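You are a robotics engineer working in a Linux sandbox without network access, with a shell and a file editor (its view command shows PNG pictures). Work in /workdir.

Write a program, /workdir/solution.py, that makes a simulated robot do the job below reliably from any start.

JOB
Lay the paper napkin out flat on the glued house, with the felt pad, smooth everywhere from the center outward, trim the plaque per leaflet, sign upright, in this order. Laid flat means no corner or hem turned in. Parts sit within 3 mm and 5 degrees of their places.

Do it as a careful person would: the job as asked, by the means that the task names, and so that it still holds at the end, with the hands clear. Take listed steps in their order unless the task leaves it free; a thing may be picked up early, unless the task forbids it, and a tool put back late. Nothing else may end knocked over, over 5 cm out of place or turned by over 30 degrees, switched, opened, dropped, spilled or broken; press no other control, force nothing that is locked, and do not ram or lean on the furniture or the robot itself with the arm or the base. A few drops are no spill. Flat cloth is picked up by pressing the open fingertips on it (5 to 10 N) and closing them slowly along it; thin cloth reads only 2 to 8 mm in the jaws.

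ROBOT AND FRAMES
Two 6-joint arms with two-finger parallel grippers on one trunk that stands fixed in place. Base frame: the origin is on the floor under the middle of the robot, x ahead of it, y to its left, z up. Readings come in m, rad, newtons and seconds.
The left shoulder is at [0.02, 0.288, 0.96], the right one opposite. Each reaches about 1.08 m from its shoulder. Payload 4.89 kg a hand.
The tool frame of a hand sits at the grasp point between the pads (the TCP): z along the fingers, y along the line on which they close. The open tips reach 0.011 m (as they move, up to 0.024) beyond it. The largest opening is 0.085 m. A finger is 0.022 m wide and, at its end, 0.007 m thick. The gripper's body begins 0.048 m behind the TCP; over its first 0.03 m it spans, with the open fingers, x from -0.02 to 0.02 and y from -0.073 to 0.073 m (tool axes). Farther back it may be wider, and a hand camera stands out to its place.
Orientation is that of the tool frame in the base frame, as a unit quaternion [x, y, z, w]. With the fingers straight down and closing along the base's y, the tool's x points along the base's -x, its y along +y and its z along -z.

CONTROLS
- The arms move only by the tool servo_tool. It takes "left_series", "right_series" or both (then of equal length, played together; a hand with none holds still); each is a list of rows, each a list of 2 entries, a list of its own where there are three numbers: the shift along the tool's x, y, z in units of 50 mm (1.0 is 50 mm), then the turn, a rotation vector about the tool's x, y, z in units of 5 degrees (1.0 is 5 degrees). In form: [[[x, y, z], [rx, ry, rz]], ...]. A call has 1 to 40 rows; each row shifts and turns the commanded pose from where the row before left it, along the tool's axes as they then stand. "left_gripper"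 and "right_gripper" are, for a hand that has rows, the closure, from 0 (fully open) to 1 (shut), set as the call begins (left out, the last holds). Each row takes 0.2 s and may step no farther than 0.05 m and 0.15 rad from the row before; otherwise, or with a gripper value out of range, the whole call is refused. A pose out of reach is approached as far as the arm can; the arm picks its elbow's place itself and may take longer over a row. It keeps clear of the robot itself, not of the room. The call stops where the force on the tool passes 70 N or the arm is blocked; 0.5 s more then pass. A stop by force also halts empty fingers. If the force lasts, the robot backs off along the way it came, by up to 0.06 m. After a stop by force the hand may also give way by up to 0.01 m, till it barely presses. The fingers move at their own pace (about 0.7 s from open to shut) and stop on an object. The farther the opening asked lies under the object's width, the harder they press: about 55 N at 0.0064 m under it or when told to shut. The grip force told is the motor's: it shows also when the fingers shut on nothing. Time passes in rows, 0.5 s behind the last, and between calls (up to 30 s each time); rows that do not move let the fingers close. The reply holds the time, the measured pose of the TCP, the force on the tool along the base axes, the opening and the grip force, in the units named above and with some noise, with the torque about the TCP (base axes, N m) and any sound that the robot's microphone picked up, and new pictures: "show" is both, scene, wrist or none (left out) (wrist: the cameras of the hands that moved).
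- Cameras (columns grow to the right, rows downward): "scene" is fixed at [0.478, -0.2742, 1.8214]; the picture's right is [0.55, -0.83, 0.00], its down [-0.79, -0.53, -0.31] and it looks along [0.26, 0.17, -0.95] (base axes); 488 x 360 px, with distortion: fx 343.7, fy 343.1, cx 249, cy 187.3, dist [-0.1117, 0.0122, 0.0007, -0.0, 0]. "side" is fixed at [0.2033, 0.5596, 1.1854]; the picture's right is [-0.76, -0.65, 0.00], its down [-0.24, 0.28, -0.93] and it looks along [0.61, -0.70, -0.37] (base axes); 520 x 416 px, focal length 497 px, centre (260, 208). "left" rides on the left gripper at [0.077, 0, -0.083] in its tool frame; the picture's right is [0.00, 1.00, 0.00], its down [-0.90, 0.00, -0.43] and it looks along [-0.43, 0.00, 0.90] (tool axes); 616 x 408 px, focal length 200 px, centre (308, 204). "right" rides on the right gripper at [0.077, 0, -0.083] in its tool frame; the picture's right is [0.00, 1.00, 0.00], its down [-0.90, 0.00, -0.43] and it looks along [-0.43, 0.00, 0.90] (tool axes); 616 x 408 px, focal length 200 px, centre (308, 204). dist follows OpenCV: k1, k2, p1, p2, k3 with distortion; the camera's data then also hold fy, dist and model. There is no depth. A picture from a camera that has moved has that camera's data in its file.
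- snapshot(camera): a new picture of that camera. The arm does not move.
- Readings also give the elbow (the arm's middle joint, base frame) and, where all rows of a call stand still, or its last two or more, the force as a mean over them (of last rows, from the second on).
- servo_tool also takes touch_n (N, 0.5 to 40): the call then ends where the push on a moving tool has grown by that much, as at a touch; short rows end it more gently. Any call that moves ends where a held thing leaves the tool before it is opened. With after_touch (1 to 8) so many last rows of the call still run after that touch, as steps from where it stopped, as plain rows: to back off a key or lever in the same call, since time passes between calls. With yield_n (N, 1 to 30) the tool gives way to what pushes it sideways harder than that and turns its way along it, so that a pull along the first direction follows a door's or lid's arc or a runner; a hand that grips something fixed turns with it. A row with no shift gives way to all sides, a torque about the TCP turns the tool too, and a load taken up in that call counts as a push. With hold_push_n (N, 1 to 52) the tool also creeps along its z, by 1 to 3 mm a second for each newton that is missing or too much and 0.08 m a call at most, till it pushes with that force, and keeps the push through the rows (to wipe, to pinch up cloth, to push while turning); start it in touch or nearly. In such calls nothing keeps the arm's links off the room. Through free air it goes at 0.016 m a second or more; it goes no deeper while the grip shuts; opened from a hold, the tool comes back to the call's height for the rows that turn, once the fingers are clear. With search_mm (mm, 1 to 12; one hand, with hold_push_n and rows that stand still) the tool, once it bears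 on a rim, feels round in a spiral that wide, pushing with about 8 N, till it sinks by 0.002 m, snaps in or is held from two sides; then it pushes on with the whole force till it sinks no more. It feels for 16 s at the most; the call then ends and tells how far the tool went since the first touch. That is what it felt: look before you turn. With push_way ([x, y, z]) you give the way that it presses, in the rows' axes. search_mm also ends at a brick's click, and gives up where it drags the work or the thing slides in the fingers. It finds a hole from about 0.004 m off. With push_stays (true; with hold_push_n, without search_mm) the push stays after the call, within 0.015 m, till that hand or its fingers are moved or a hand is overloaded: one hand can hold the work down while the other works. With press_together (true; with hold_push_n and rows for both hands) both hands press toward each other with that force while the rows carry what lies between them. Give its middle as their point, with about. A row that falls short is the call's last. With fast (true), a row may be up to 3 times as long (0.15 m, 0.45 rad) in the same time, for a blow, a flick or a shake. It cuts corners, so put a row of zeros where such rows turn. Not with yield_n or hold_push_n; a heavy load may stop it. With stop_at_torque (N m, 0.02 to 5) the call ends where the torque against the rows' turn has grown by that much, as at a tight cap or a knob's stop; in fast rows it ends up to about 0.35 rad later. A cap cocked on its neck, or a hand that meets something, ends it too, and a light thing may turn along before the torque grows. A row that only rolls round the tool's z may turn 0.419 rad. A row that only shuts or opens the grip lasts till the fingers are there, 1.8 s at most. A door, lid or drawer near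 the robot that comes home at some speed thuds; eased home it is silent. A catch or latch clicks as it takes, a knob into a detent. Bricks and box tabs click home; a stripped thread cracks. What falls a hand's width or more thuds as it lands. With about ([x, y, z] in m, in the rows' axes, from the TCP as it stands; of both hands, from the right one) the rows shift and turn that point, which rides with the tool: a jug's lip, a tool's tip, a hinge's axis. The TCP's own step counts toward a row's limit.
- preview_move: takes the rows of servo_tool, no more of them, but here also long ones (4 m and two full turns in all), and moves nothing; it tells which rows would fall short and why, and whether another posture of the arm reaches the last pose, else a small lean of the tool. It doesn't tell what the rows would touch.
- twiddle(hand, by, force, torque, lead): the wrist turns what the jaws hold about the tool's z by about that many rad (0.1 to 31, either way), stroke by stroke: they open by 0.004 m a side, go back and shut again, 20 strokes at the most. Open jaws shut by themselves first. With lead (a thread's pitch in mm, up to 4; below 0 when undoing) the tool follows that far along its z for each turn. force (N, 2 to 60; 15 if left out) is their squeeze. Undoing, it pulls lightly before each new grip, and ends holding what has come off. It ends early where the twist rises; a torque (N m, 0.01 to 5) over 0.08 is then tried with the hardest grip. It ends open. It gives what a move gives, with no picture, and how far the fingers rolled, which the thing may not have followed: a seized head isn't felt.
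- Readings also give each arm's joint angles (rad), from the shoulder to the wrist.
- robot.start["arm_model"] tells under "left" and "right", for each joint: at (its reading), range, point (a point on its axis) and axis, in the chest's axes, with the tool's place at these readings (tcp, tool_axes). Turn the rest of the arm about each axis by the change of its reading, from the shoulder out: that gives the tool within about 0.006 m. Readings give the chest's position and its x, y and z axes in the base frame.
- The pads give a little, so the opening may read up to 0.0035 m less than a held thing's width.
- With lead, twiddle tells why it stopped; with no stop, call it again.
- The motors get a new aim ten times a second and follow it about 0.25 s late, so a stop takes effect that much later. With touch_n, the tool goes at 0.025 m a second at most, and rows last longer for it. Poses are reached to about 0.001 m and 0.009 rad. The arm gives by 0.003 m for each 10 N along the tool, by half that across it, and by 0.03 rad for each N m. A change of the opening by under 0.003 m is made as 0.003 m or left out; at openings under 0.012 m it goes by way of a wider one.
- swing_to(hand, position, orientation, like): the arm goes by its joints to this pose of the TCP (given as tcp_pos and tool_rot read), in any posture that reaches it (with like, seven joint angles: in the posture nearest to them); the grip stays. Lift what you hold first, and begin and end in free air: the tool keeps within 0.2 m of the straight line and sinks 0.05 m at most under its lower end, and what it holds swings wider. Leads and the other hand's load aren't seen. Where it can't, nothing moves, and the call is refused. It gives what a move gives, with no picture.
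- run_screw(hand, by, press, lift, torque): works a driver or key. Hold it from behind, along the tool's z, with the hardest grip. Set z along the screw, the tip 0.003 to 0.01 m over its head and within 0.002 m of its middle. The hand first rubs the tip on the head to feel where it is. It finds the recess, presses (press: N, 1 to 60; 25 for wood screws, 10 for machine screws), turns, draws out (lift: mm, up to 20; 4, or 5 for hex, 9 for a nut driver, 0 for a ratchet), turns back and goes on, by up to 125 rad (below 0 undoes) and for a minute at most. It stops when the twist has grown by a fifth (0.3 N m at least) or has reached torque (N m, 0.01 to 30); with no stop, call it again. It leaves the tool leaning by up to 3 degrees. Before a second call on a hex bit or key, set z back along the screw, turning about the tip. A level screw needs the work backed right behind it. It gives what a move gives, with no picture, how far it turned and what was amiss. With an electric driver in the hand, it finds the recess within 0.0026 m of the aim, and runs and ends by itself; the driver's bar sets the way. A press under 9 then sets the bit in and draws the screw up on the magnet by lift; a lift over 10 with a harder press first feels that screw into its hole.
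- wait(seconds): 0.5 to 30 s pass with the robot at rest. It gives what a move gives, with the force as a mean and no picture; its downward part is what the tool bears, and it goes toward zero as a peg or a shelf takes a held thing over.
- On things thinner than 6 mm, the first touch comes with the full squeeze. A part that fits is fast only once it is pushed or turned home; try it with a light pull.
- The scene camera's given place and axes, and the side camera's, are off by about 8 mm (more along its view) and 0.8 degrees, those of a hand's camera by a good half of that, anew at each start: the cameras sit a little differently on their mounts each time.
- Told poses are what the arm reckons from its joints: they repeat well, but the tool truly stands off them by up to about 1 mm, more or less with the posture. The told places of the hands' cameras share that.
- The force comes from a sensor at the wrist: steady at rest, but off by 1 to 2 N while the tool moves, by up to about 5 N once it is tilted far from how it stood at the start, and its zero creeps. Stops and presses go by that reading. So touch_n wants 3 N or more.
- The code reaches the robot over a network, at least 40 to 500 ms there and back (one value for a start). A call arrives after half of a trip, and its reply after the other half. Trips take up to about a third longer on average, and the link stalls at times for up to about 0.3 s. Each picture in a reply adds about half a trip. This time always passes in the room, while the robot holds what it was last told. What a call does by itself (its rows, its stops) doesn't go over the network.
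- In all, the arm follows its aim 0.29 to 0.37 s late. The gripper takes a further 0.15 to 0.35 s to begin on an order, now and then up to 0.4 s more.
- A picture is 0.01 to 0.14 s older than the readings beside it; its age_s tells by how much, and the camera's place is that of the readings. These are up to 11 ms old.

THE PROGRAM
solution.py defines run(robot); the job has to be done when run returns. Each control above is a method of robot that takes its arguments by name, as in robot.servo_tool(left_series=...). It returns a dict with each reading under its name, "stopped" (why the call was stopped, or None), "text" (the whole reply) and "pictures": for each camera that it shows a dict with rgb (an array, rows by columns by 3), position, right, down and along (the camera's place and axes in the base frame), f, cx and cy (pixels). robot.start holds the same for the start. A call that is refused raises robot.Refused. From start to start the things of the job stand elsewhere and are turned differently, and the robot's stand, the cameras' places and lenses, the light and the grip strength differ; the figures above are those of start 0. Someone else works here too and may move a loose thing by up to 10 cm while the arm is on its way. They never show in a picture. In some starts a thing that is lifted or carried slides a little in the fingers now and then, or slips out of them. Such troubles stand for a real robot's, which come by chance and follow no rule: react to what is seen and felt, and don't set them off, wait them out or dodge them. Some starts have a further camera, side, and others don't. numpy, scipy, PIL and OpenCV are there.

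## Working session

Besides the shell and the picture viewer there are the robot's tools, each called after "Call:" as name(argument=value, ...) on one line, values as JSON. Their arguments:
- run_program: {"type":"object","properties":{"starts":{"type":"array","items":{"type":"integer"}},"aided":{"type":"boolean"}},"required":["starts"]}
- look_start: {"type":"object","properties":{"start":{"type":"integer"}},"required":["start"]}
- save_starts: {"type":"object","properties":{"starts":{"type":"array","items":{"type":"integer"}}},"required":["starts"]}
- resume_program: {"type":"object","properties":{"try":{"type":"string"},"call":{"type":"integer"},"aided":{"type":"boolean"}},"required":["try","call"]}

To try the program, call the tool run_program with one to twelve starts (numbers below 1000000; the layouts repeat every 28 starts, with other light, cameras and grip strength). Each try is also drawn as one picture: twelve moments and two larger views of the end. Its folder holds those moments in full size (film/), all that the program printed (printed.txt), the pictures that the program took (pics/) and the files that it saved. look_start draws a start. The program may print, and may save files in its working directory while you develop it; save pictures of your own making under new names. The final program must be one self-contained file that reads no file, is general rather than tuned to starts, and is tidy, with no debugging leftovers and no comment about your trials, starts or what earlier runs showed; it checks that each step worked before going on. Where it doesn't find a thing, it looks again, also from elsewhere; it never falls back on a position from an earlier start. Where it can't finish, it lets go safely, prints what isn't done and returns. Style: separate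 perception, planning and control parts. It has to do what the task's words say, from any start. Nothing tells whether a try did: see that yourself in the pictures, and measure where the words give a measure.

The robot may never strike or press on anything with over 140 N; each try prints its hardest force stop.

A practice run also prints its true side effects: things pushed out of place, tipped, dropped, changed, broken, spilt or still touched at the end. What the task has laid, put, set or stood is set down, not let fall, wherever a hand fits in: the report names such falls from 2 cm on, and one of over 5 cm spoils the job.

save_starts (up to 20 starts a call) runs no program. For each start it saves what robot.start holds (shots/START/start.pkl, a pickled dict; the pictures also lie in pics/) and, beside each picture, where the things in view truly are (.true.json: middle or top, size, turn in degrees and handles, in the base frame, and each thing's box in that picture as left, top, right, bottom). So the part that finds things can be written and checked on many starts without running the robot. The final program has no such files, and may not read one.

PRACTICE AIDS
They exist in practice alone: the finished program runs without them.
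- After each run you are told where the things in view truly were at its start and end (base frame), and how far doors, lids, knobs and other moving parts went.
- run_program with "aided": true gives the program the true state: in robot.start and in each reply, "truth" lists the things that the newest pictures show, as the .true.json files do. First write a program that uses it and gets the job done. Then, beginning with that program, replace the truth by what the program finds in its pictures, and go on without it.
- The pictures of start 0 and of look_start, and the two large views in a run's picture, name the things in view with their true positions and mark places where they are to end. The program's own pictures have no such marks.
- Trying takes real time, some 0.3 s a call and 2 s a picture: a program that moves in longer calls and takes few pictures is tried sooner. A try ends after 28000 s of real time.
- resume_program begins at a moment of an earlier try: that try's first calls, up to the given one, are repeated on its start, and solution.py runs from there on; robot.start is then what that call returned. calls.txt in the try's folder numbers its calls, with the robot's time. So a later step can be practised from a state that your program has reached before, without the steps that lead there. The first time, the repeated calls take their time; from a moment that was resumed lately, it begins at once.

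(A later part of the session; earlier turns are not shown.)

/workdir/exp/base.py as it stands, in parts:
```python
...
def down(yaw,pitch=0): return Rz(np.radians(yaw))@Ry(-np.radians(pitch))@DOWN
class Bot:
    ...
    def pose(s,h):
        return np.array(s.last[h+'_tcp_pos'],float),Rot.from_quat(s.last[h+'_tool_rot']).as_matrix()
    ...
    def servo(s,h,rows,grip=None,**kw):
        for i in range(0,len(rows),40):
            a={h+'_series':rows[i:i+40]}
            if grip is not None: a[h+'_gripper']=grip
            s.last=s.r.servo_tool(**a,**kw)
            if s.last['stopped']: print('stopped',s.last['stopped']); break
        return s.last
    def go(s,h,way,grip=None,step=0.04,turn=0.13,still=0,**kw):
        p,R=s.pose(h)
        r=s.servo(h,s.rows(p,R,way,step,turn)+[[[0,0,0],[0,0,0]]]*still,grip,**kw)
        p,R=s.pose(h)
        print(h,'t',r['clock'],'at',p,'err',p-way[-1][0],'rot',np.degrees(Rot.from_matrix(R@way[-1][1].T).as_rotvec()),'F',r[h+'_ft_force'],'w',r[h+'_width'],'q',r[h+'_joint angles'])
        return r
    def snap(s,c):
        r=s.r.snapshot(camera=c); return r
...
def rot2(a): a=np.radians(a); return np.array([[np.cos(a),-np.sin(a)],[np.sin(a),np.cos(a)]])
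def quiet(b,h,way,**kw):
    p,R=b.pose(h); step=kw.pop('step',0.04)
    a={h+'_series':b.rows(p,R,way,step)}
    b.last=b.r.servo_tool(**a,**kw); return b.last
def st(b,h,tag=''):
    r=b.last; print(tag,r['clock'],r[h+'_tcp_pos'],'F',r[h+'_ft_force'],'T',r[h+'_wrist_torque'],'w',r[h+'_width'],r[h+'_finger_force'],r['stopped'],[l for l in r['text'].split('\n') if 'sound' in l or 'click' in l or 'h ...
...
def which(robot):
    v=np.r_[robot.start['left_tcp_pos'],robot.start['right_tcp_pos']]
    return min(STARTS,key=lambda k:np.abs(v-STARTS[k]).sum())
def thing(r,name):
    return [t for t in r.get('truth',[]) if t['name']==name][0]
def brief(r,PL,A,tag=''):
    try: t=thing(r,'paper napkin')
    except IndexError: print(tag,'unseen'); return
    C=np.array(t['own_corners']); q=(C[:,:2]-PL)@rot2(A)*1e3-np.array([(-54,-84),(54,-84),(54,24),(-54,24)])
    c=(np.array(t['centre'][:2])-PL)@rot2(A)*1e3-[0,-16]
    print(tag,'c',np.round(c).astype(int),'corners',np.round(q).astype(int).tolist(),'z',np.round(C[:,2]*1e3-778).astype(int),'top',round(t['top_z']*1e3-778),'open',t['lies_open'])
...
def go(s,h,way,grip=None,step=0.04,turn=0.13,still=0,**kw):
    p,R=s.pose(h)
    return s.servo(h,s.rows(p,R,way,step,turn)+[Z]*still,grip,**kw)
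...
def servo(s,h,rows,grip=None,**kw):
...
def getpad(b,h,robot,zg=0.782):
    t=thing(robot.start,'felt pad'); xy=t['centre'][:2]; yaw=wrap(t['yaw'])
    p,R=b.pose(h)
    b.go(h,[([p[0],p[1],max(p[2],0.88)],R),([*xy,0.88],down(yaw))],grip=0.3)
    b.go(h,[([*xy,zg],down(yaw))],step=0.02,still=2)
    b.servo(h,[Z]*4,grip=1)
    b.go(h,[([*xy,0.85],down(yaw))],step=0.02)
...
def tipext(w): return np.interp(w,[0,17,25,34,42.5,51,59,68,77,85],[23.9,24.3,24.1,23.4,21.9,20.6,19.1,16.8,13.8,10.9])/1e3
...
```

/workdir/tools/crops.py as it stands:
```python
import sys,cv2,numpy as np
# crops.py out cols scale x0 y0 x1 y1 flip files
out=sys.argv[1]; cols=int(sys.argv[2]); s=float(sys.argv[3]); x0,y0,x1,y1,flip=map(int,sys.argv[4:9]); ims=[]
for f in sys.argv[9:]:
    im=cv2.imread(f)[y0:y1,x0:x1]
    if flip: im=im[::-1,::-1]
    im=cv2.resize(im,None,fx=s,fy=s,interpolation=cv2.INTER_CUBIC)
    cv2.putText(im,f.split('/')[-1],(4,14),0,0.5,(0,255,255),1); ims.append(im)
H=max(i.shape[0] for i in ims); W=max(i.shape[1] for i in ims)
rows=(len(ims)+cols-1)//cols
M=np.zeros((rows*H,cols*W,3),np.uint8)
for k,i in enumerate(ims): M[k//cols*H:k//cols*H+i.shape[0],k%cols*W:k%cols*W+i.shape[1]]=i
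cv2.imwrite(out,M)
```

Call:
run_program(starts=[1,3,4,5,6,8], aided=true)

```text
start 1: the program ran to its end; ended at 52 s after 35 calls; force stops 0; side effects: plaque is still touched; picture: runs/013_start1/film.png
truly, at the start (base frame, m): paper napkin middle [0.732, 0.222, 0.741], its own corners [[0.664, 0.276, 0.74], [0.664, 0.168, 0.74], [0.772, 0.168, 0.74], [0.773, 0.276, 0.741]], 100% lying open; glued house top [0.793, -0.001, 0.778], turned -95.0 degrees; felt pad middle [0.857, 0.266, 0.759], turned -132.0 degrees; plaque middle [0.805, -0.002, 0.759], turned -95.0 degrees; roof slat middle [0.87, -0.259, 0.756], turned 80.0 degrees; roof slat middle [0.719, -0.481, 0.756], turned 167.0 degrees; chimney middle [0.642, -0.357, 0.755], turned -8.0 degrees; flat tree middle [0.774, -0.243, 0.753], turned -72.0 degrees; flat tree middle [0.731, -0.349, 0.753], turned 28.0 degrees; star middle [0.673, -0.212, 0.75], turned -96.0 degrees; snowflake disc middle [0.72, 0.314, 0.75], turned -100.0 degrees; noel sign middle [0.952, -0.396, 0.75], turned 171.0 degrees; gold tree middle [0.677, 0.407, 0.772], turned 180.0 degrees; tiny house middle [0.677, 0.475, 0.773], turned -84.0 degrees
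truly, at the end (base frame, m): paper napkin middle [0.717, 0.286, 0.755], its own corners [[0.648, 0.271, 0.78], [0.692, 0.227, 0.748], [0.755, 0.278, 0.76], [0.738, 0.294, 0.764]], 53% lying open; glued house top [0.793, -0.001, 0.778], turned -95.0 degrees; felt pad middle [0.737, 0.272, 0.789], turned -180.0 degrees; plaque middle [0.805, -0.002, 0.759], turned -95.0 degrees; roof slat middle [0.87, -0.259, 0.756], turned 80.0 degrees; roof slat middle [0.719, -0.481, 0.756], turned 167.0 degrees; chimney middle [0.642, -0.357, 0.755], turned -8.0 degrees; flat tree middle [0.774, -0.243, 0.753], turned -72.0 degrees; flat tree middle [0.731, -0.349, 0.753], turned 28.0 degrees; star middle [0.673, -0.212, 0.75], turned -96.0 degrees; snowflake disc middle [0.72, 0.315, 0.75], turned -100.0 degrees; noel sign middle [0.952, -0.396, 0.75], turned 171.0 degrees; gold tree middle [0.677, 0.407, 0.772], turned 180.0 degrees; tiny house middle [0.677, 0.475, 0.773], turned -84.0 degrees; white tray middle [0.84, 0.525, 0.751], turned -90.0 degrees; favor base middle [0.675, 0.58, 0.753], turned -90.0 degrees
variant 0 2 0 10
hold 21.1 [0.7264, 0.1692, 0.7796] F [-2.2, 1.9, 8.9] T [-1.08, -0.13, -0.28] w 0.0 34.8 None []
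held d[0, 0] top3 o1.00
(0, 1) [-0.2, -0.7, 1.9] 0.7859 [-1.9, 1.5, 10.2] d[0, 40] top32 o0.90
(-1, 0.5) [0.7, -0.7, 2.7] 0.7857 [-1.1, 1.7, 9.6] d[-44, -7] top42 o0.75
(1, 0.2) [-1.1, -0.5, 2.0] 0.7857 [-1.8, 1.5, 10.0] d[39, -17] top37 o0.72
(0, 1) [-0.6, -0.6, -0.8] 0.7859 [-2.0, 1.4, 10.1] d[-7, 32] top32 o0.51

start 3: the program ran to its end; ended at 64 s after 35 calls; force stops 0; side effects: plaque is still touched; ply is still touched; picture: runs/013_start3/film.png
truly, at the start (base frame, m): paper napkin middle [0.732, 0.222, 0.741], its own corners [[0.664, 0.276, 0.74], [0.664, 0.168, 0.74], [0.772, 0.168, 0.74], [0.773, 0.276, 0.741]], 100% lying open; glued house top [0.765, 0.014, 0.778], turned -89.0 degrees; felt pad middle [0.902, 0.368, 0.759], turned 14.0 degrees; plaque middle [0.777, 0.014, 0.759], turned -89.0 degrees; roof slat middle [0.832, -0.328, 0.756], turned 160.0 degrees; roof slat middle [0.716, -0.399, 0.756], turned -58.0 degrees; chimney middle [0.67, -0.194, 0.755], turned 4.0 degrees; flat tree middle [0.771, -0.221, 0.753], turned -179.0 degrees; flat tree middle [0.929, -0.195, 0.753], turned -35.0 degrees; star middle [0.84, -0.427, 0.75], turned 75.0 degrees; snowflake disc middle [0.64, 0.355, 0.75], turned 94.0 degrees; noel sign middle [0.682, -0.489, 0.75], turned 178.0 degrees; gold tree middle [0.677, 0.407, 0.772], turned 180.0 degrees
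truly, at the end (base frame, m): paper napkin middle [0.706, 0.231, 0.745], its own corners [[0.673, 0.311, 0.743], [0.621, 0.219, 0.74], [0.719, 0.171, 0.74], [0.766, 0.256, 0.742]], 100% lying open; glued house top [0.765, 0.014, 0.778], turned -89.0 degrees; felt pad middle [0.736, 0.272, 0.788], turned 0.0 degrees; plaque middle [0.777, 0.014, 0.759], turned -89.0 degrees; roof slat middle [0.832, -0.328, 0.756], turned 160.0 degrees; roof slat middle [0.716, -0.399, 0.756], turned -58.0 degrees; chimney middle [0.67, -0.194, 0.755], turned 4.0 degrees; flat tree middle [0.771, -0.221, 0.753], turned -179.0 degrees; flat tree middle [0.929, -0.195, 0.753], turned -35.0 degrees; star middle [0.84, -0.427, 0.75], turned 75.0 degrees; snowflake disc middle [0.64, 0.355, 0.75], turned 94.0 degrees; noel sign middle [0.682, -0.489, 0.75], turned 178.0 degrees; gold tree middle [0.677, 0.407, 0.772], turned 180.0 degrees; tiny house middle [0.677, 0.475, 0.773], turned -84.0 degrees; white tray middle [0.84, 0.525, 0.751], turned -90.0 degrees; favor base middle [0.675, 0.58, 0.753], turned -90.0 degrees
variant 0 5 0 10
hold 23.1 [0.7274, 0.1685, 0.7794] F [-0.5, 1.6, 9.2] T [-1.01, 0.29, -0.11] w 0.0 31.1 None []
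held d[0, 0] top3 o1.00
(0, 1) [-1.9, -3.2, 7.4] 0.7824 [-0.1, 1.5, 9.2] d[2, -27] top21 o0.96
(-1, 0.5) [0.8, -0.2, 4.2] 0.7823 [-0.3, 1.6, 9.1] d[-38, 15] top16 o1.00
(1, 0.2) [-3.9, -0.6, 6.5] 0.7824 [-0.2, 1.8, 9.8] d[18, -5] top35 o0.97
(0, 1) [-0.3, -0.4, 4.2] 0.7825 [-0.2, 0.9, 10.2] d[-6, 34] top16 o1.00

start 4: the program ran to its end; ended at 58 s after 35 calls; force stops 0; side effects: plaque is still touched; picture: runs/013_start4/film.png
truly, at the start (base frame, m): paper napkin middle [0.732, 0.222, 0.741], its own corners [[0.664, 0.276, 0.74], [0.664, 0.168, 0.74], [0.772, 0.168, 0.74], [0.773, 0.276, 0.741]], 100% lying open; glued house top [0.797, -0.001, 0.778], turned -91.0 degrees; felt pad middle [0.797, 0.327, 0.759], turned 149.0 degrees; plaque middle [0.809, -0.002, 0.759], turned -91.0 degrees; roof slat middle [0.644, -0.235, 0.756], turned 111.0 degrees; roof slat middle [0.805, -0.454, 0.756], turned -83.0 degrees; chimney middle [0.682, -0.473, 0.755], turned 59.0 degrees; flat tree middle [0.928, -0.213, 0.753], turned -66.0 degrees; flat tree middle [0.891, -0.331, 0.753], turned 125.0 degrees; star middle [0.693, -0.367, 0.75], turned -150.0 degrees; snowflake disc middle [0.664, 0.339, 0.75], turned -132.0 degrees; noel sign middle [0.749, -0.261, 0.75], turned -117.0 degrees
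truly, at the end (base frame, m): paper napkin middle [0.714, 0.339, 0.75], its own corners [[0.669, 0.371, 0.757], [0.656, 0.285, 0.778], [0.752, 0.287, 0.74], [0.749, 0.395, 0.74]], 98% lying open; glued house top [0.797, -0.002, 0.778], turned -91.0 degrees; felt pad middle [0.735, 0.272, 0.789], turned 180.0 degrees; plaque middle [0.809, -0.002, 0.759], turned -91.0 degrees; roof slat middle [0.644, -0.235, 0.756], turned 111.0 degrees; roof slat middle [0.805, -0.454, 0.756], turned -83.0 degrees; chimney middle [0.682, -0.473, 0.755], turned 59.0 degrees; flat tree middle [0.928, -0.213, 0.753], turned -66.0 degrees; flat tree middle [0.891, -0.331, 0.753], turned 125.0 degrees; star middle [0.693, -0.367, 0.75], turned -150.0 degrees; snowflake disc middle [0.664, 0.339, 0.75], turned -132.0 degrees; noel sign middle [0.749, -0.261, 0.75], turned -117.0 degrees; gold tree middle [0.677, 0.407, 0.772], turned 180.0 degrees; tiny house middle [0.677, 0.475, 0.773], turned -84.0 degrees; white tray middle [0.84, 0.525, 0.751], turned -90.0 degrees; favor base middle [0.675, 0.58, 0.753], turned -90.0 degrees
variant 0 2 60 10
hold 22.4 [0.7274, 0.1735, 0.7779] F [1.5, 0.6, 7.7] T [-0.8, 0.19, 0.13] w 0.0605 0.1 None []
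held d[0, 0] top3 o1.00
(0, 1) [0.5, -1.0, 3.1] 0.7816 [1.4, 1.1, 9.1] d[7, 60] top18 o1.00
(-1, 0.5) [0.4, -0.1, -0.1] 0.7818 [1.3, 1.0, 9.4] d[-24, 31] top39 o1.00
(1, 0.2) [-2.0, 0.0, 2.5] 0.7813 [1.4, 1.3, 9.3] d[0, 0] top39 o1.00
(0, 1) [0.4, -1.1, -0.1] 0.7815 [1.2, 1.1, 9.2] d[5, 21] top42 o0.98

start 5: the program ran to its end; ended at 53 s after 35 calls; force stops 0; side effects: plaque is still touched; ply is still touched; picture: runs/013_start5/film.png
truly, at the start (base frame, m): paper napkin middle [0.732, 0.222, 0.741], its own corners [[0.664, 0.276, 0.74], [0.664, 0.168, 0.74], [0.772, 0.168, 0.74], [0.773, 0.276, 0.741]], 100% lying open; glued house top [0.753, 0.012, 0.778], turned -92.0 degrees; felt pad middle [0.85, 0.346, 0.759], turned 143.0 degrees; plaque middle [0.765, 0.012, 0.759], turned -92.0 degrees; roof slat middle [0.633, -0.208, 0.756], turned -87.0 degrees; roof slat middle [0.778, -0.456, 0.756], turned -169.0 degrees; chimney middle [0.709, -0.346, 0.755], turned -44.0 degrees; flat tree middle [0.773, -0.193, 0.753], turned -178.0 degrees; flat tree middle [0.883, -0.365, 0.753], turned 95.0 degrees; star middle [0.885, -0.197, 0.75], turned -171.0 degrees; snowflake disc middle [0.726, 0.334, 0.75], turned 167.0 degrees; noel sign middle [0.692, -0.2, 0.75], turned -87.0 degrees; gold tree middle [0.677, 0.407, 0.772], turned 180.0 degrees; tiny house middle [0.677, 0.475, 0.773], turned -84.0 degrees
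truly, at the end (base frame, m): paper napkin middle [0.749, 0.182, 0.749], its own corners [[0.687, 0.233, 0.748], [0.687, 0.149, 0.749], [0.772, 0.133, 0.767], [0.789, 0.226, 0.744]], 86% lying open; glued house top [0.752, 0.011, 0.778], turned -92.0 degrees; felt pad middle [0.736, 0.273, 0.787], turned -180.0 degrees; plaque middle [0.764, 0.011, 0.759], turned -92.0 degrees; roof slat middle [0.633, -0.208, 0.756], turned -87.0 degrees; roof slat middle [0.778, -0.456, 0.756], turned -169.0 degrees; chimney middle [0.709, -0.346, 0.755], turned -44.0 degrees; flat tree middle [0.773, -0.193, 0.753], turned -178.0 degrees; flat tree middle [0.883, -0.365, 0.753], turned 95.0 degrees; star middle [0.885, -0.197, 0.75], turned -171.0 degrees; snowflake disc middle [0.726, 0.334, 0.75], turned 167.0 degrees; noel sign middle [0.692, -0.2, 0.75], turned -87.0 degrees; gold tree middle [0.677, 0.407, 0.772], turned 180.0 degrees; tiny house middle [0.677, 0.475, 0.773], turned -84.0 degrees; white tray middle [0.84, 0.525, 0.751], turned -90.0 degrees; favor base middle [0.675, 0.58, 0.753], turned -90.0 degrees
variant 0 5 60 10
hold 19.8 [0.7274, 0.1727, 0.778] F [0.0, 3.3, 8.2] T [-1.12, 0.25, -0.04] w 0.0605 0.0 None []
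held d[0, 0] top3 o1.00
(0, 1) [1.0, -2.0, 4.7] 0.7819 [-0.6, 3.6, 9.9] d[10, -33] top24 o0.87
(-1, 0.5) [2.0, -0.9, 5.1] 0.7816 [-0.5, 3.3, 8.9] d[-34, 3] top30 o0.88
(1, 0.2) [-1.4, 0.0, 4.4] 0.7818 [-1.0, 3.4, 9.6] d[38, -6] top29 o0.84
(0, 1) [0.7, -0.7, 4.6] 0.7819 [-0.6, 3.1, 9.5] d[1, -1] top26 o0.86

start 6: the program ran to its end; ended at 50 s after 35 calls; force stops 0; side effects: plaque is still touched; picture: runs/013_start6/film.png
truly, at the start (base frame, m): paper napkin middle [0.732, 0.222, 0.741], its own corners [[0.664, 0.276, 0.74], [0.664, 0.168, 0.74], [0.772, 0.168, 0.74], [0.773, 0.276, 0.741]], 100% lying open; glued house top [0.78, 0.021, 0.778], turned -91.0 degrees; felt pad middle [0.873, 0.216, 0.759], turned 81.0 degrees; plaque middle [0.792, 0.02, 0.759], turned -91.0 degrees; roof slat middle [0.711, -0.258, 0.756], turned -85.0 degrees; roof slat middle [0.683, -0.412, 0.756], turned -92.0 degrees; chimney middle [0.835, -0.45, 0.755], turned -145.0 degrees; flat tree middle [0.815, -0.188, 0.753], turned 85.0 degrees; flat tree middle [0.627, -0.365, 0.753], turned 178.0 degrees; star middle [0.993, -0.17, 0.75], turned 5.0 degrees; snowflake disc middle [0.816, 0.322, 0.75], turned 162.0 degrees; noel sign middle [0.932, -0.369, 0.75], turned -169.0 degrees; gold tree middle [0.677, 0.407, 0.772], turned 180.0 degrees
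truly, at the end (base frame, m): paper napkin middle [0.732, 0.222, 0.741], its own corners [[0.664, 0.276, 0.74], [0.664, 0.168, 0.74], [0.772, 0.168, 0.74], [0.773, 0.276, 0.741]], 100% lying open; glued house top [0.78, 0.021, 0.778], turned -91.0 degrees; felt pad middle [0.737, 0.272, 0.803], turned 90.0 degrees; plaque middle [0.792, 0.02, 0.759], turned -91.0 degrees; roof slat middle [0.711, -0.258, 0.756], turned -85.0 degrees; roof slat middle [0.683, -0.412, 0.756], turned -92.0 degrees; chimney middle [0.835, -0.45, 0.755], turned -145.0 degrees; flat tree middle [0.815, -0.188, 0.753], turned 85.0 degrees; flat tree middle [0.627, -0.365, 0.753], turned 178.0 degrees; star middle [0.993, -0.17, 0.75], turned 5.0 degrees; snowflake disc middle [0.816, 0.322, 0.75], turned 162.0 degrees; noel sign middle [0.932, -0.369, 0.75], turned -169.0 degrees; gold tree middle [0.677, 0.407, 0.772], turned 180.0 degrees; tiny house middle [0.677, 0.475, 0.773], turned -84.0 degrees; white tray middle [0.84, 0.525, 0.751], turned -90.0 degrees; favor base middle [0.675, 0.58, 0.753], turned -90.0 degrees
variant 90 5 60 10
hold 21.9 [0.7268, 0.1729, 0.7778] F [-1.8, 2.5, 8.4] T [-1.17, -0.03, -0.17] w 0.0605 0.0 None []
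held d[0, 0] top3 o1.00
(0, 1) [-0.8, -0.7, 0.3] 0.79 [-2.8, 2.3, 9.7] d[0, 0] top3 o1.00
(-1, 0.5) [-0.2, -0.1, 0.2] 0.791 [-3.1, 2.9, 10.0] d[0, 0] top3 o1.00
(1, 0.2) [-0.5, -0.1, 0.6] 0.7913 [-2.5, 3.0, 9.7] d[0, 0] top3 o1.00
(0, 1) [-0.1, -0.2, 0.1] 0.7903 [-2.1, 2.2, 9.8] d[0, 0] top3 o1.00

start 8: the program ran to its end; ended at 54 s after 35 calls; force stops 0; side effects: plaque is still touched; picture: runs/013_start8/film.png
truly, at the start (base frame, m): paper napkin middle [0.732, 0.222, 0.741], its own corners [[0.664, 0.276, 0.74], [0.664, 0.168, 0.74], [0.772, 0.168, 0.74], [0.773, 0.276, 0.741]], 100% lying open; glued house top [0.775, 0.0, 0.778], turned -90.0 degrees; felt pad middle [0.786, 0.362, 0.759], turned -101.0 degrees; plaque middle [0.787, 0.0, 0.759], turned -90.0 degrees; roof slat middle [0.937, -0.246, 0.756], turned 132.0 degrees; roof slat middle [0.867, -0.412, 0.756], turned -168.0 degrees; chimney middle [0.724, -0.301, 0.755], turned -180.0 degrees; flat tree middle [0.774, -0.197, 0.753], turned 175.0 degrees; flat tree middle [0.785, -0.304, 0.753], turned -1.0 degrees; star middle [0.647, -0.288, 0.75], turned -20.0 degrees; snowflake disc middle [0.907, 0.202, 0.75], turned -117.0 degrees; noel sign middle [0.679, -0.18, 0.75], turned -20.0 degrees; gold tree middle [0.677, 0.407, 0.772], turned 180.0 degrees; tiny house middle [0.677, 0.475, 0.773], turned -84.0 degrees
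truly, at the end (base frame, m): paper napkin middle [0.732, 0.222, 0.741], its own corners [[0.664, 0.276, 0.74], [0.664, 0.168, 0.74], [0.772, 0.168, 0.74], [0.773, 0.276, 0.741]], 100% lying open; glued house top [0.775, 0.0, 0.778], turned -90.0 degrees; felt pad middle [0.736, 0.272, 0.805], turned -90.0 degrees; plaque middle [0.787, 0.0, 0.759], turned -90.0 degrees; roof slat middle [0.937, -0.246, 0.756], turned 132.0 degrees; roof slat middle [0.867, -0.412, 0.756], turned -168.0 degrees; chimney middle [0.724, -0.301, 0.755], turned -180.0 degrees; flat tree middle [0.774, -0.197, 0.753], turned 175.0 degrees; flat tree middle [0.785, -0.304, 0.753], turned -1.0 degrees; star middle [0.647, -0.288, 0.75], turned -20.0 degrees; snowflake disc middle [0.907, 0.202, 0.75], turned -117.0 degrees; noel sign middle [0.679, -0.18, 0.75], turned -20.0 degrees; gold tree middle [0.677, 0.407, 0.772], turned 180.0 degrees; tiny house middle [0.677, 0.475, 0.773], turned -84.0 degrees; white tray middle [0.84, 0.525, 0.751], turned -90.0 degrees; favor base middle [0.675, 0.58, 0.753], turned -90.0 degrees
variant 90 3 60 25
hold 21.6 [0.727, 0.173, 0.774] F [0.4, 4.7, 19.4] T [-2.49, 0.28, -0.07] w 0.0602 0.1 None []
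held d[0, 0] top3 o1.00
(0, 1) [0.6, 0.0, -0.3] 0.792 [0.5, 5.6, 23.4] d[0, 0] top3 o1.00
(-1, 0.5) [0.5, 0.6, 0.2] 0.7922 [0.4, 5.4, 23.6] d[0, 0] top3 o1.00
(1, 0.2) [-0.1, 0.5, -0.2] 0.7939 [0.7, 6.0, 24.6] d[0, 0] top3 o1.00
(0, 1) [0.1, 0.1, -0.2] 0.7925 [0.3, 5.7, 23.9] d[0, 0] top3 o1.00
```

```bash
cd /workdir; cat >> exp/base.py <<'E'
def frames(robot):
    t=thing(robot.start,'plaque'); PL=np.array(t['centre'][:2]); A=t['yaw']
    N=np.array(thing(robot.start,'paper napkin')['own_corners'])[:2,:2].mean(0)+[0.084,0]
    return PL,A,N
def lay(b,h,PL,A,N,u=0,v=-8,w=19,yaw=0,lift=0.86):
    x,y=N+rot2(-90)@[u/1e3,v/1e3]; g0=1-w/85
    b.go(h,[([x,y,0.82],down(yaw))],grip=g0)
    b.go(h,[([x,y,0.773],down(yaw))])
    b.go(h,[([x,y,0.75],down(yaw))],step=0.002,touch_n=4)
    b.servo(h,[Z]*5,hold_push_n=7)
    for g in ((1+g0)/2,1): b.servo(h,[Z]*3,grip=float(g),hold_push_n=7)
    print('w',b.last[h+'_width'])
    b.go(h,[([x,y,lift],down(yaw))],step=0.02)
    X,Y=PL+rot2(A)@[u/1e3,v/1e3]; R=down(yaw+A+90)
    b.go(h,[([X,Y,lift],R)],step=0.02); brief(b.snap('right'),PL,A,'over')
    b.go(h,[([X,Y,0.812],R)],step=0.01)
    b.go(h,[([X,Y,0.79],R)],step=0.002,touch_n=4);brief(b.snap('right'),PL,A,'down')
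    b.servo(h,[Z]*3,hold_push_n=5)
    for g in ((1+g0)/2,g0):
        b.servo(h,[Z]*3,grip=g,hold_push_n=5)
    b.go(h,[([X,Y,0.84],R)],step=0.01); brief(b.snap('right'),PL,A,'free')
def spread(b,h,PL,A,u,v,yaw,w0,w1,N=4):
    X,Y=PL+rot2(A)@[u/1e3,v/1e3]; R=down(yaw+A+90); z=0.778+tipext(w0)
    b.go(h,[([X,Y,z+0.025],R)],grip=1-w0/85,still=2)
    b.go(h,[([X,Y,z+0.006],R)],step=0.01)
    b.go(h,[([X,Y,z-0.01],R)],step=0.002,touch_n=3)
    b.servo(h,[Z]*3,hold_push_n=N)
    for w in np.linspace(w0,w1,int(np.ceil((w1-w0)/5))+1)[1:]:
        b.servo(h,[Z]*4,grip=float(1-w/85),hold_push_n=N)
    b.go(h,[([X,Y,z+0.035],R)],step=0.01); brief(b.snap('right'),PL,A,'spread %d %d %d'%(u,v,yaw))
E
cat > exp/e11.py <<'E'
def run(robot):
    b=Bot(robot); h='left'; k=which(robot)
    PL,A,N=frames(robot)
    b.go('right',[([0.72,-0.3,0.93],down(60,20)),([PL[0]-0.01,PL[1]-0.15,0.87],down(85,45))])
    lay(b,h,PL,A,N)
    spread(b,h,PL,A,0,-8,0,70,80)
    spread(b,h,PL,A,0,-65,0,70,80)
    spread(b,h,PL,A,0,30,0,55,65)
    getpad(b,h,robot)
    b.go(h,[([*PL,0.86],down(0))],show='both')
E
cat exp/base.py exp/e11.py > solution.py
```

```text
(no output)
```

Call:
run_program(starts=[3,5,8], aided=true)

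```text
start 3: the program ran to its end; ended at 93 s after 47 calls; force stops 0; side effects: none; picture: runs/014_start3/film.png
truly, at the start (base frame, m): paper napkin middle [0.732, 0.222, 0.741], its own corners [[0.664, 0.276, 0.74], [0.664, 0.168, 0.74], [0.772, 0.168, 0.74], [0.773, 0.276, 0.741]], 100% lying open; glued house top [0.765, 0.014, 0.778], turned -89.0 degrees; felt pad middle [0.902, 0.368, 0.759], turned 14.0 degrees; plaque middle [0.777, 0.014, 0.759], turned -89.0 degrees; roof slat middle [0.832, -0.328, 0.756], turned 160.0 degrees; roof slat middle [0.716, -0.399, 0.756], turned -58.0 degrees; chimney middle [0.67, -0.194, 0.755], turned 4.0 degrees; flat tree middle [0.771, -0.221, 0.753], turned -179.0 degrees; flat tree middle [0.929, -0.195, 0.753], turned -35.0 degrees; star middle [0.84, -0.427, 0.75], turned 75.0 degrees; snowflake disc middle [0.64, 0.355, 0.75], turned 94.0 degrees; noel sign middle [0.682, -0.489, 0.75], turned 178.0 degrees; gold tree middle [0.677, 0.407, 0.772], turned 180.0 degrees
truly, at the end (base frame, m): paper napkin middle [0.762, 0.014, 0.78], its own corners [[0.689, 0.059, 0.778], [0.706, -0.047, 0.778], [0.8, -0.036, 0.78], [0.797, 0.069, 0.784]], 100% lying open; glued house top [0.765, 0.014, 0.778], turned -89.0 degrees; felt pad middle [0.804, 0.386, 0.759], turned 15.0 degrees; plaque middle [0.777, 0.014, 0.759], turned -89.0 degrees; roof slat middle [0.832, -0.328, 0.756], turned 160.0 degrees; roof slat middle [0.716, -0.399, 0.756], turned -58.0 degrees; chimney middle [0.67, -0.194, 0.755], turned 4.0 degrees; flat tree middle [0.771, -0.221, 0.753], turned -179.0 degrees; flat tree middle [0.929, -0.195, 0.753], turned -35.0 degrees; star middle [0.84, -0.427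, 0.75], turned 75.0 degrees; snowflake disc middle [0.64, 0.355, 0.75], turned 94.0 degrees; noel sign middle [0.682, -0.489, 0.75], turned 178.0 degrees; leaflet middle [1.149, -0.119, 0.873], turned -89.0 degrees; gold tree middle [0.677, 0.407, 0.772], turned 180.0 degrees
w 0.0015
over c [5 0] corners [[26, -3], [-12, 13], [-12, -11], [26, -2]] z [25 18 32 21] top 66 open 0.69
down c [2 1] corners [[11, -1], [6, 18], [-8, -11], [8, 0]] z [1 0 9 3] top 25 open 0.93
free c [1 0] corners [[6, -3], [5, 10], [-3, -7], [2, -2]] z [ 9  0 13 16] top 22 open 1.0
spread 0 -8 0 c [0 1] corners [[7, -3], [6, 12], [-4, -2], [-1, -2]] z [0 0 1 3] top 10 open 1.0
spread 0 -65 0 c [0 1] corners [[7, -3], [6, 12], [-4, -2], [-1, -2]] z [0 0 1 3] top 10 open 1.0
spread 0 30 0 c [0 1] corners [[7, -3], [6, 12], [-4, -2], [-1, -3]] z [0 0 2 6] top 9 open 1.0

start 5: the program ran to its end; ended at 79 s after 47 calls; force stops 0; side effects: none; picture: runs/014_start5/film.png
truly, at the start (base frame, m): paper napkin middle [0.732, 0.222, 0.741], its own corners [[0.664, 0.276, 0.74], [0.664, 0.168, 0.74], [0.772, 0.168, 0.74], [0.773, 0.276, 0.741]], 100% lying open; glued house top [0.753, 0.012, 0.778], turned -92.0 degrees; felt pad middle [0.85, 0.346, 0.759], turned 143.0 degrees; plaque middle [0.765, 0.012, 0.759], turned -92.0 degrees; roof slat middle [0.633, -0.208, 0.756], turned -87.0 degrees; roof slat middle [0.778, -0.456, 0.756], turned -169.0 degrees; chimney middle [0.709, -0.346, 0.755], turned -44.0 degrees; flat tree middle [0.773, -0.193, 0.753], turned -178.0 degrees; flat tree middle [0.883, -0.365, 0.753], turned 95.0 degrees; star middle [0.885, -0.197, 0.75], turned -171.0 degrees; snowflake disc middle [0.726, 0.334, 0.75], turned 167.0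 degrees; noel sign middle [0.692, -0.2, 0.75], turned -87.0 degrees; gold tree middle [0.677, 0.407, 0.772], turned 180.0 degrees; tiny house middle [0.677, 0.475, 0.773], turned -84.0 degrees
truly, at the end (base frame, m): paper napkin middle [0.751, 0.013, 0.78], its own corners [[0.683, 0.063, 0.778], [0.688, -0.041, 0.778], [0.786, -0.039, 0.78], [0.79, 0.064, 0.779]], 100% lying open; glued house top [0.753, 0.012, 0.778], turned -92.0 degrees; felt pad middle [0.767, 0.011, 0.835], turned -180.0 degrees; plaque middle [0.765, 0.012, 0.759], turned -92.0 degrees; roof slat middle [0.633, -0.208, 0.756], turned -87.0 degrees; roof slat middle [0.778, -0.456, 0.756], turned -169.0 degrees; chimney middle [0.709, -0.346, 0.755], turned -44.0 degrees; flat tree middle [0.773, -0.193, 0.753], turned -178.0 degrees; flat tree middle [0.883, -0.365, 0.753], turned 95.0 degrees; star middle [0.885, -0.197, 0.75], turned -171.0 degrees; snowflake disc middle [0.726, 0.334, 0.75], turned 167.0 degrees; noel sign middle [0.692, -0.2, 0.75], turned -87.0 degrees; leaflet middle [1.11, -0.057, 0.873], turned -77.0 degrees; gold tree middle [0.677, 0.407, 0.772], turned 180.0 degrees
w 0.0018
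over c [3 0] corners [[21, -1], [-14, 9], [-15, -11], [22, 0]] z [28 21 28 24] top 65 open 0.72
down c [2 1] corners [[9, -1], [5, 15], [-7, -11], [9, -1]] z [1 1 9 2] top 23 open 0.93
free c [1 1] corners [[4, 1], [2, 8], [-3, -4], [3, 0]] z [0 0 6 2] top 18 open 1.0
spread 0 -8 0 c [-1  2] corners [[5, 0], [2, 9], [-4, -1], [1, -1]] z [0 0 1 3] top 11 open 1.0
spread 0 -65 0 c [0 2] corners [[6, 0], [2, 9], [-4, -1], [1, -1]] z [0 0 1 3] top 10 open 1.0
spread 0 30 0 c [-1  2] corners [[6, 0], [2, 9], [-4, -1], [1, -1]] z [0 0 2 1] top 10 open 1.0

start 8: the program ran to its end; ended at 91 s after 47 calls; force stops 0; side effects: none; picture: runs/014_start8/film.png
truly, at the start (base frame, m): paper napkin middle [0.732, 0.222, 0.741], its own corners [[0.664, 0.276, 0.74], [0.664, 0.168, 0.74], [0.772, 0.168, 0.74], [0.773, 0.276, 0.741]], 100% lying open; glued house top [0.775, 0.0, 0.778], turned -90.0 degrees; felt pad middle [0.786, 0.362, 0.759], turned -101.0 degrees; plaque middle [0.787, 0.0, 0.759], turned -90.0 degrees; roof slat middle [0.937, -0.246, 0.756], turned 132.0 degrees; roof slat middle [0.867, -0.412, 0.756], turned -168.0 degrees; chimney middle [0.724, -0.301, 0.755], turned -180.0 degrees; flat tree middle [0.774, -0.197, 0.753], turned 175.0 degrees; flat tree middle [0.785, -0.304, 0.753], turned -1.0 degrees; star middle [0.647, -0.288, 0.75], turned -20.0 degrees; snowflake disc middle [0.907, 0.202, 0.75], turned -117.0 degrees; noel sign middle [0.679, -0.18, 0.75], turned -20.0 degrees; gold tree middle [0.677, 0.407, 0.772], turned 180.0 degrees; tiny house middle [0.677, 0.475, 0.773], turned -84.0 degrees
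truly, at the end (base frame, m): paper napkin middle [0.773, 0.0, 0.779], its own corners [[0.703, 0.05, 0.778], [0.712, -0.057, 0.778], [0.809, -0.052, 0.78], [0.812, 0.053, 0.781]], 100% lying open; glued house top [0.775, 0.0, 0.778], turned -90.0 degrees; felt pad middle [0.788, 0.0, 0.836], turned 180.0 degrees; plaque middle [0.787, 0.0, 0.759], turned -90.0 degrees; roof slat middle [0.937, -0.246, 0.756], turned 132.0 degrees; roof slat middle [0.867, -0.412, 0.756], turned -168.0 degrees; chimney middle [0.724, -0.301, 0.755], turned -180.0 degrees; flat tree middle [0.774, -0.197, 0.753], turned 175.0 degrees; flat tree middle [0.785, -0.304, 0.753], turned -1.0 degrees; star middle [0.647, -0.288, 0.75], turned -20.0 degrees; snowflake disc middle [0.907, 0.202, 0.75], turned -117.0 degrees; noel sign middle [0.679, -0.18, 0.75], turned -20.0 degrees; leaflet middle [1.093, 0.061, 0.873], turned -96.0 degrees; gold tree middle [0.677, 0.407, 0.772], turned 180.0 degrees
w 0.0016
over c [3 1] corners [[22, 0], [-16, 12], [-14, -11], [24, 0]] z [24 17 30 22] top 65 open 0.74
down c [2 1] corners [[9, 0], [4, 15], [-7, -12], [9, 0]] z [0 0 9 3] top 23 open 0.95
free c [1 1] corners [[3, 0], [3, 8], [-2, -5], [3, 1]] z [0 0 7 0] top 19 open 1.0
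spread 0 -8 0 c [0 2] corners [[4, 0], [3, 9], [-2, -2], [1, 1]] z [0 0 3 4] top 5 open 1.0
spread 0 -65 0 c [0 2] corners [[4, 0], [3, 9], [-2, -2], [1, 1]] z [0 0 3 4] top 6 open 1.0
spread 0 30 0 c [0 2] corners [[4, 0], [3, 9], [-2, -2], [1, 1]] z [0 0 2 3] top 6 open 1.0
```

```bash
cd /workdir; ls runs/014_start8/pics | grep png | tr '\n' ' '; python3 tools/crops.py v/a.png 3 1.7 150 90 450 300 0 $(ls runs/014_start8/pics/*right.png | head -6) $(ls runs/014_start3/pics/*right.png | sed -n 3,6p | sed 3d); cat runs/014_start8/calls.txt | tail -3
```

```text
000_left.png 000_right.png 000_scene.png 000_side.png 014_right.png 017_right.png 024_right.png 034_right.png 044_right.png 054_right.png 061_left.png 061_scene.png 45 85.5 s servo_tool
46 87.2 s servo_tool
47 90.3 s servo_tool
```

View /workdir/v/a.png

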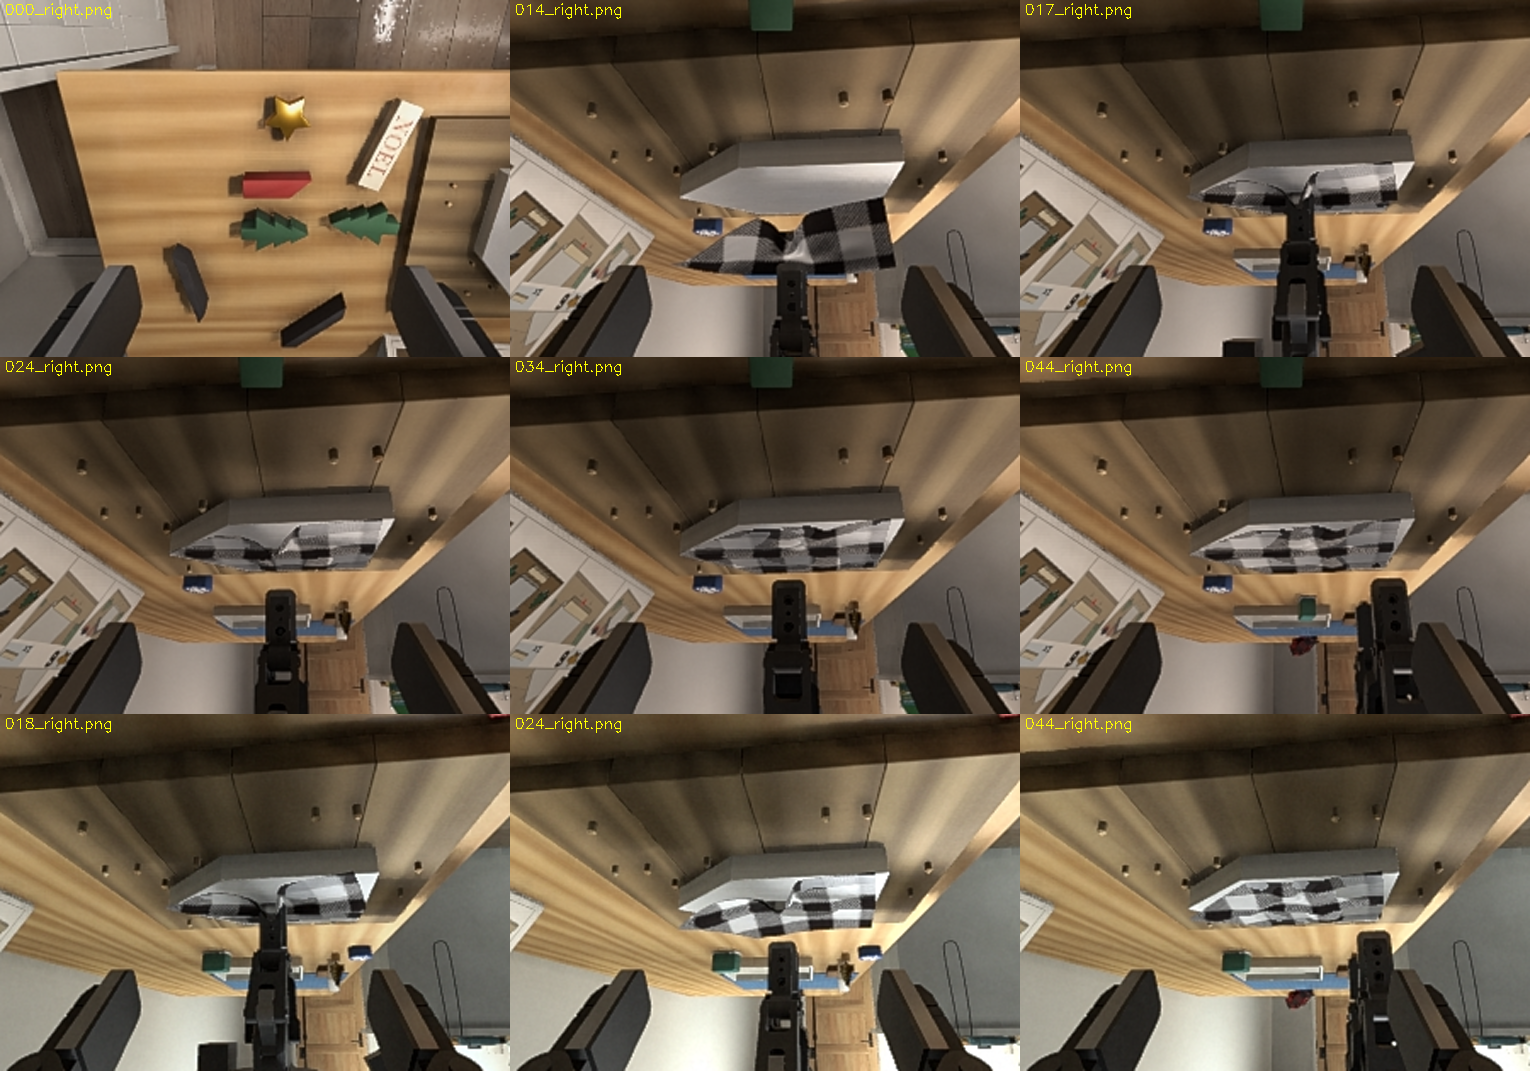

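```bash
cd /workdir; cat >> exp/base.py <<'E'
def stroke(b,h,PL,A,a,e,yaw,N,step=0.006,z=0.82,cam='right',R=None):
    R=down(A+90+yaw) if R is None else R
    P=PL+rot2(A)@np.array(a)/1e3; E=PL+rot2(A)@np.array(e)/1e3
    b.go(h,[([*P,z+0.015],R)])
    b.go(h,[([*P,z-0.01],R)],step=0.002,touch_n=3)
    b.servo(h,[Z]*3,hold_push_n=N); p,_=b.pose(h)
    r=quiet(b,h,[(p+np.r_[E-P,0],R)],step=step,hold_push_n=N)
    F=r[h+'_ft_force']; zz=r[h+'_tcp_pos'][2]
    b.go(h,[([*E,z+0.02],R)],step=0.02)
    brief(b.snap(cam),PL,A,'%s>%s N%s F%s z%.4f'%(a,e,N,F,zz))
E
cat > exp/e12.py <<'E'
def run(robot):
    b=Bot(robot); h='left'
    PL,A=np.array([0.787,0.0]),-90
    for a,e,yaw,N in (((0,-13),(0,7),0,3),((0,-13),(0,-33),0,3),((0,-13),(20,-13),0,3),((0,-13),(-20,-13),0,3),((0,-13),(0,7),0,8),((0,-13),(0,-33),0,8)):
        stroke(b,h,PL,A,a,e,yaw,N)
E
cat exp/base.py exp/e12.py > solution.py
```

```text
(no output)
```

Call:
resume_program(try="014_start8", call=47, aided=true)

```text
start 8: the program ran to its end; ended at 142 s after 36 calls; force stops 0; side effects: none; picture: runs/015_start8/film.png
truly, at the start (base frame, m): paper napkin middle [0.732, 0.222, 0.741], its own corners [[0.664, 0.276, 0.74], [0.664, 0.168, 0.74], [0.772, 0.168, 0.74], [0.773, 0.276, 0.741]], 100% lying open; glued house top [0.775, 0.0, 0.778], turned -90.0 degrees; felt pad middle [0.786, 0.362, 0.759], turned -101.0 degrees; plaque middle [0.787, 0.0, 0.759], turned -90.0 degrees; roof slat middle [0.937, -0.246, 0.756], turned 132.0 degrees; roof slat middle [0.867, -0.412, 0.756], turned -168.0 degrees; chimney middle [0.724, -0.301, 0.755], turned -180.0 degrees; flat tree middle [0.774, -0.197, 0.753], turned 175.0 degrees; flat tree middle [0.785, -0.304,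 0.753], turned -1.0 degrees; star middle [0.647, -0.288, 0.75], turned -20.0 degrees; snowflake disc middle [0.907, 0.202, 0.75], turned -117.0 degrees; noel sign middle [0.679, -0.18, 0.75], turned -20.0 degrees; gold tree middle [0.677, 0.407, 0.772], turned 180.0 degrees; tiny house middle [0.677, 0.475, 0.773], turned -84.0 degrees
truly, at the end (base frame, m): paper napkin middle [0.804, -0.059, 0.775], its own corners [[0.736, -0.033, 0.807], [0.762, -0.122, 0.758], [0.835, -0.09, 0.766], [0.832, -0.023, 0.798]], 74% lying open; glued house top [0.775, 0.0, 0.778], turned -90.0 degrees; felt pad middle [0.752, 0.001, 0.813], turned -180.0 degrees; plaque middle [0.787, 0.0, 0.759], turned -90.0 degrees; roof slat middle [0.937, -0.246, 0.756], turned 132.0 degrees; roof slat middle [0.867, -0.412, 0.756], turned -168.0 degrees; chimney middle [0.724, -0.301, 0.755], turned -180.0 degrees; flat tree middle [0.774, -0.197, 0.753], turned 175.0 degrees; flat tree middle [0.785, -0.304, 0.753], turned -1.0 degrees; star middle [0.647, -0.288, 0.75], turned -20.0 degrees; snowflake disc middle [0.907, 0.202, 0.75], turned -117.0 degrees; noel sign middle [0.679, -0.18, 0.75], turned -20.0 degrees; leaflet middle [1.093, 0.061, 0.873], turned -96.0 degrees; gold tree middle [0.677, 0.407, 0.772], turned 180.0 degrees
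(0, -13)>(0, 7) N3 F[-1.6, 0.5, 3.4] z0.8207 c [-1 13] corners [[4, 15], [3, 27], [-7, 0], [2, 5]] z [7 0 4 5] top 15 open 0.91
(0, -13)>(0, -33) N3 F[1.0, -0.3, 2.4] z0.8207 c [-11   2] corners [[-14, 14], [-16, 7], [-18, -16], [6, 5]] z [12 10  8 14] top 15 open 0.88
(0, -13)>(20, -13) N3 F[-0.2, 2.0, 3.8] z0.8208 c [19  6] corners [[28, 8], [26, 21], [2, -6], [26, 0]] z [ 5  8 13  9] top 17 open 0.87
(0, -13)>(-20, -13) N3 F[-0.3, -1.0, 3.3] z0.8208 c [3 9] corners [[11, 11], [9, 26], [-15, -9], [13, 2]] z [ 7  3 16  4] top 22 open 0.84
(0, -13)>(0, 7) N8 F[-4.6, 1.1, 8.1] z0.8205 c [60 27] corners [[68, 38], [65, 47], [43, 10], [76, 18]] z [23  9  1 14] top 23 open 0.78
(0, -13)>(0, -33) N8 F[0.3, 1.8, 7.5] z0.8203 c [59 33] corners [[87, 33], [68, 59], [36, 24], [77, 21]] z [ 29 -20 -12  20] top 29 open 0.74
```

```bash
cd /workdir; cat >> exp/base.py <<'E'
def Rx(a): return Rot.from_euler('x',a).as_matrix()
def hold2(b,h,xy,z,R,w,N):
    tips=np.array([[sx*0.011,sy*(w/2e3+0.007),tipext(w)] for sx in(-1,1) for sy in(-1,1)])@R.T
    low=tips[tips[:,2]<tips[:,2].min()+1e-4].mean(0)
    p=np.r_[xy,z]-low
    b.go(h,[(p+[0,0,0.05],R)],grip=1-w/85)
    b.go(h,[(p+[0,0,0.008],R)],step=0.02)
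    b.go(h,[(p+[0,0,-0.01],R)],step=0.002,touch_n=4)
    b.servo(h,[Z]*5,hold_push_n=N,push_way=list(R.T@[0,0,-1.]),push_stays=True); st(b,h,'hold'); print(p)
E
cat > exp/e13.py <<'E'
def run(robot):
    b=Bot(robot); h='left'
    PL,A=np.array([0.787,0.0]),-90
    b.go(h,[([0.787,0.07,0.86],down(0))])
    R=Rx(np.radians(40))@down(0)
    b.go('right',[([0.77,-0.15,0.88],R)])
    hold2(b,'right',PL+rot2(A)@[0.035,-0.013],0.778,R,0,12)
    brief(b.snap('right'),PL,A)
    for a,e,yaw,N in (((-10,-13),(-30,-13),0,3),((-10,-13),(-45,-13),0,3),((-10,-13),(-40,-60),0,3),((-10,-13),(-30,30),0,3),((-10,-13),(-45,-13),0,8)):
        stroke(b,h,PL,A,a,e,yaw,N); print(b.last['right_ft_force'])
E
cat exp/base.py exp/e13.py > solution.py
```

```text
(no output)
```

Call:
resume_program(try="014_start8", call=47, aided=true)

```text
start 8: the program ran to its end; ended at 144 s after 37 calls; force stops 0; side effects: ply is still touched; picture: runs/016_start8/film.png
truly, at the start (base frame, m): paper napkin middle [0.732, 0.222, 0.741], its own corners [[0.664, 0.276, 0.74], [0.664, 0.168, 0.74], [0.772, 0.168, 0.74], [0.773, 0.276, 0.741]], 100% lying open; glued house top [0.775, 0.0, 0.778], turned -90.0 degrees; felt pad middle [0.786, 0.362, 0.759], turned -101.0 degrees; plaque middle [0.787, 0.0, 0.759], turned -90.0 degrees; roof slat middle [0.937, -0.246, 0.756], turned 132.0 degrees; roof slat middle [0.867, -0.412, 0.756], turned -168.0 degrees; chimney middle [0.724, -0.301, 0.755], turned -180.0 degrees; flat tree middle [0.774, -0.197, 0.753], turned 175.0 degrees; flat tree middle [0.785, -0.304, 0.753], turned -1.0 degrees; star middle [0.647, -0.288, 0.75], turned -20.0 degrees; snowflake disc middle [0.907, 0.202, 0.75], turned -117.0 degrees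; noel sign middle [0.679, -0.18, 0.75], turned -20.0 degrees; gold tree middle [0.677, 0.407, 0.772], turned 180.0 degrees; tiny house middle [0.677, 0.475, 0.773], turned -84.0 degrees
truly, at the end (base frame, m): paper napkin middle [0.774, -0.002, 0.78], its own corners [[0.712, 0.048, 0.798], [0.713, -0.055, 0.779], [0.809, -0.052, 0.779], [0.811, 0.04, 0.78]], 96% lying open; glued house top [0.775, 0.0, 0.778], turned -90.0 degrees; felt pad middle [0.774, 0.045, 0.814], turned 180.0 degrees; plaque middle [0.787, 0.0, 0.759], turned -90.0 degrees; roof slat middle [0.937, -0.246, 0.756], turned 132.0 degrees; roof slat middle [0.867, -0.412, 0.756], turned -168.0 degrees; chimney middle [0.724, -0.301, 0.755], turned -180.0 degrees; flat tree middle [0.774, -0.197, 0.753], turned 175.0 degrees; flat tree middle [0.785, -0.304, 0.753], turned -1.0 degrees; star middle [0.647, -0.288, 0.75], turned -20.0 degrees; snowflake disc middle [0.907, 0.202, 0.75], turned -117.0 degrees; noel sign middle [0.679, -0.18, 0.75], turned -20.0 degrees; leaflet middle [1.093, 0.061, 0.873], turned -96.0 degrees; gold tree middle [0.677, 0.407, 0.772], turned 180.0 degrees; tiny house middle [0.677, 0.475, 0.773], turned -84.0 degrees
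hold 103.2 [0.7742, -0.0452, 0.8002] F [-2.4, 0.8, 13.6] T [-0.13, 0.12, 0.09] w 0.0 31.3 None []
[ 0.774  -0.045   0.8008]
 c [0 2] corners [[4, 0], [3, 11], [-2, -2], [1, 1]] z [0 5 3 2] top 7 open 1.0
(-10, -13)>(-30, -13) N3 F[0.5, -0.1, -0.5] z0.8358 c [0 2] corners [[4, 0], [3, 12], [-2, -2], [1, 1]] z [0 9 1 3] top 9 open 1.0
[1.1, -1.2, 11.1]
(-10, -13)>(-45, -13) N3 F[0.4, -0.4, -0.3] z0.8325 c [0 2] corners [[4, 0], [4, 11], [-2, -2], [1, 1]] z [2 4 1 3] top 6 open 1.0
[0.6, -1.4, 12.3]
(-10, -13)>(-40, -60) N3 F[1.1, 0.2, -0.1] z0.8278 c [0 2] corners [[4, 0], [3, 11], [-2, -2], [1, 1]] z [0 4 1 3] top 6 open 1.0
[0.3, -2.0, 12.7]
(-10, -13)>(-30, 30) N3 F[0.1, -0.1, -0.1] z0.8306 c [0 3] corners [[5, 0], [3, 11], [-2, -2], [1, 1]] z [0 4 1 3] top 6 open 1.0
[1.2, -1.5, 12.2]
(-10, -13)>(-45, -13) N8 F[1.0, 0.0, 5.7] z0.8206 c [2 3] corners [[6, 9], [1, 10], [-2, -2], [14, 0]] z [20  1  1  2] top 20 open 0.96
[-0.6, -0.9, 11.5]
```

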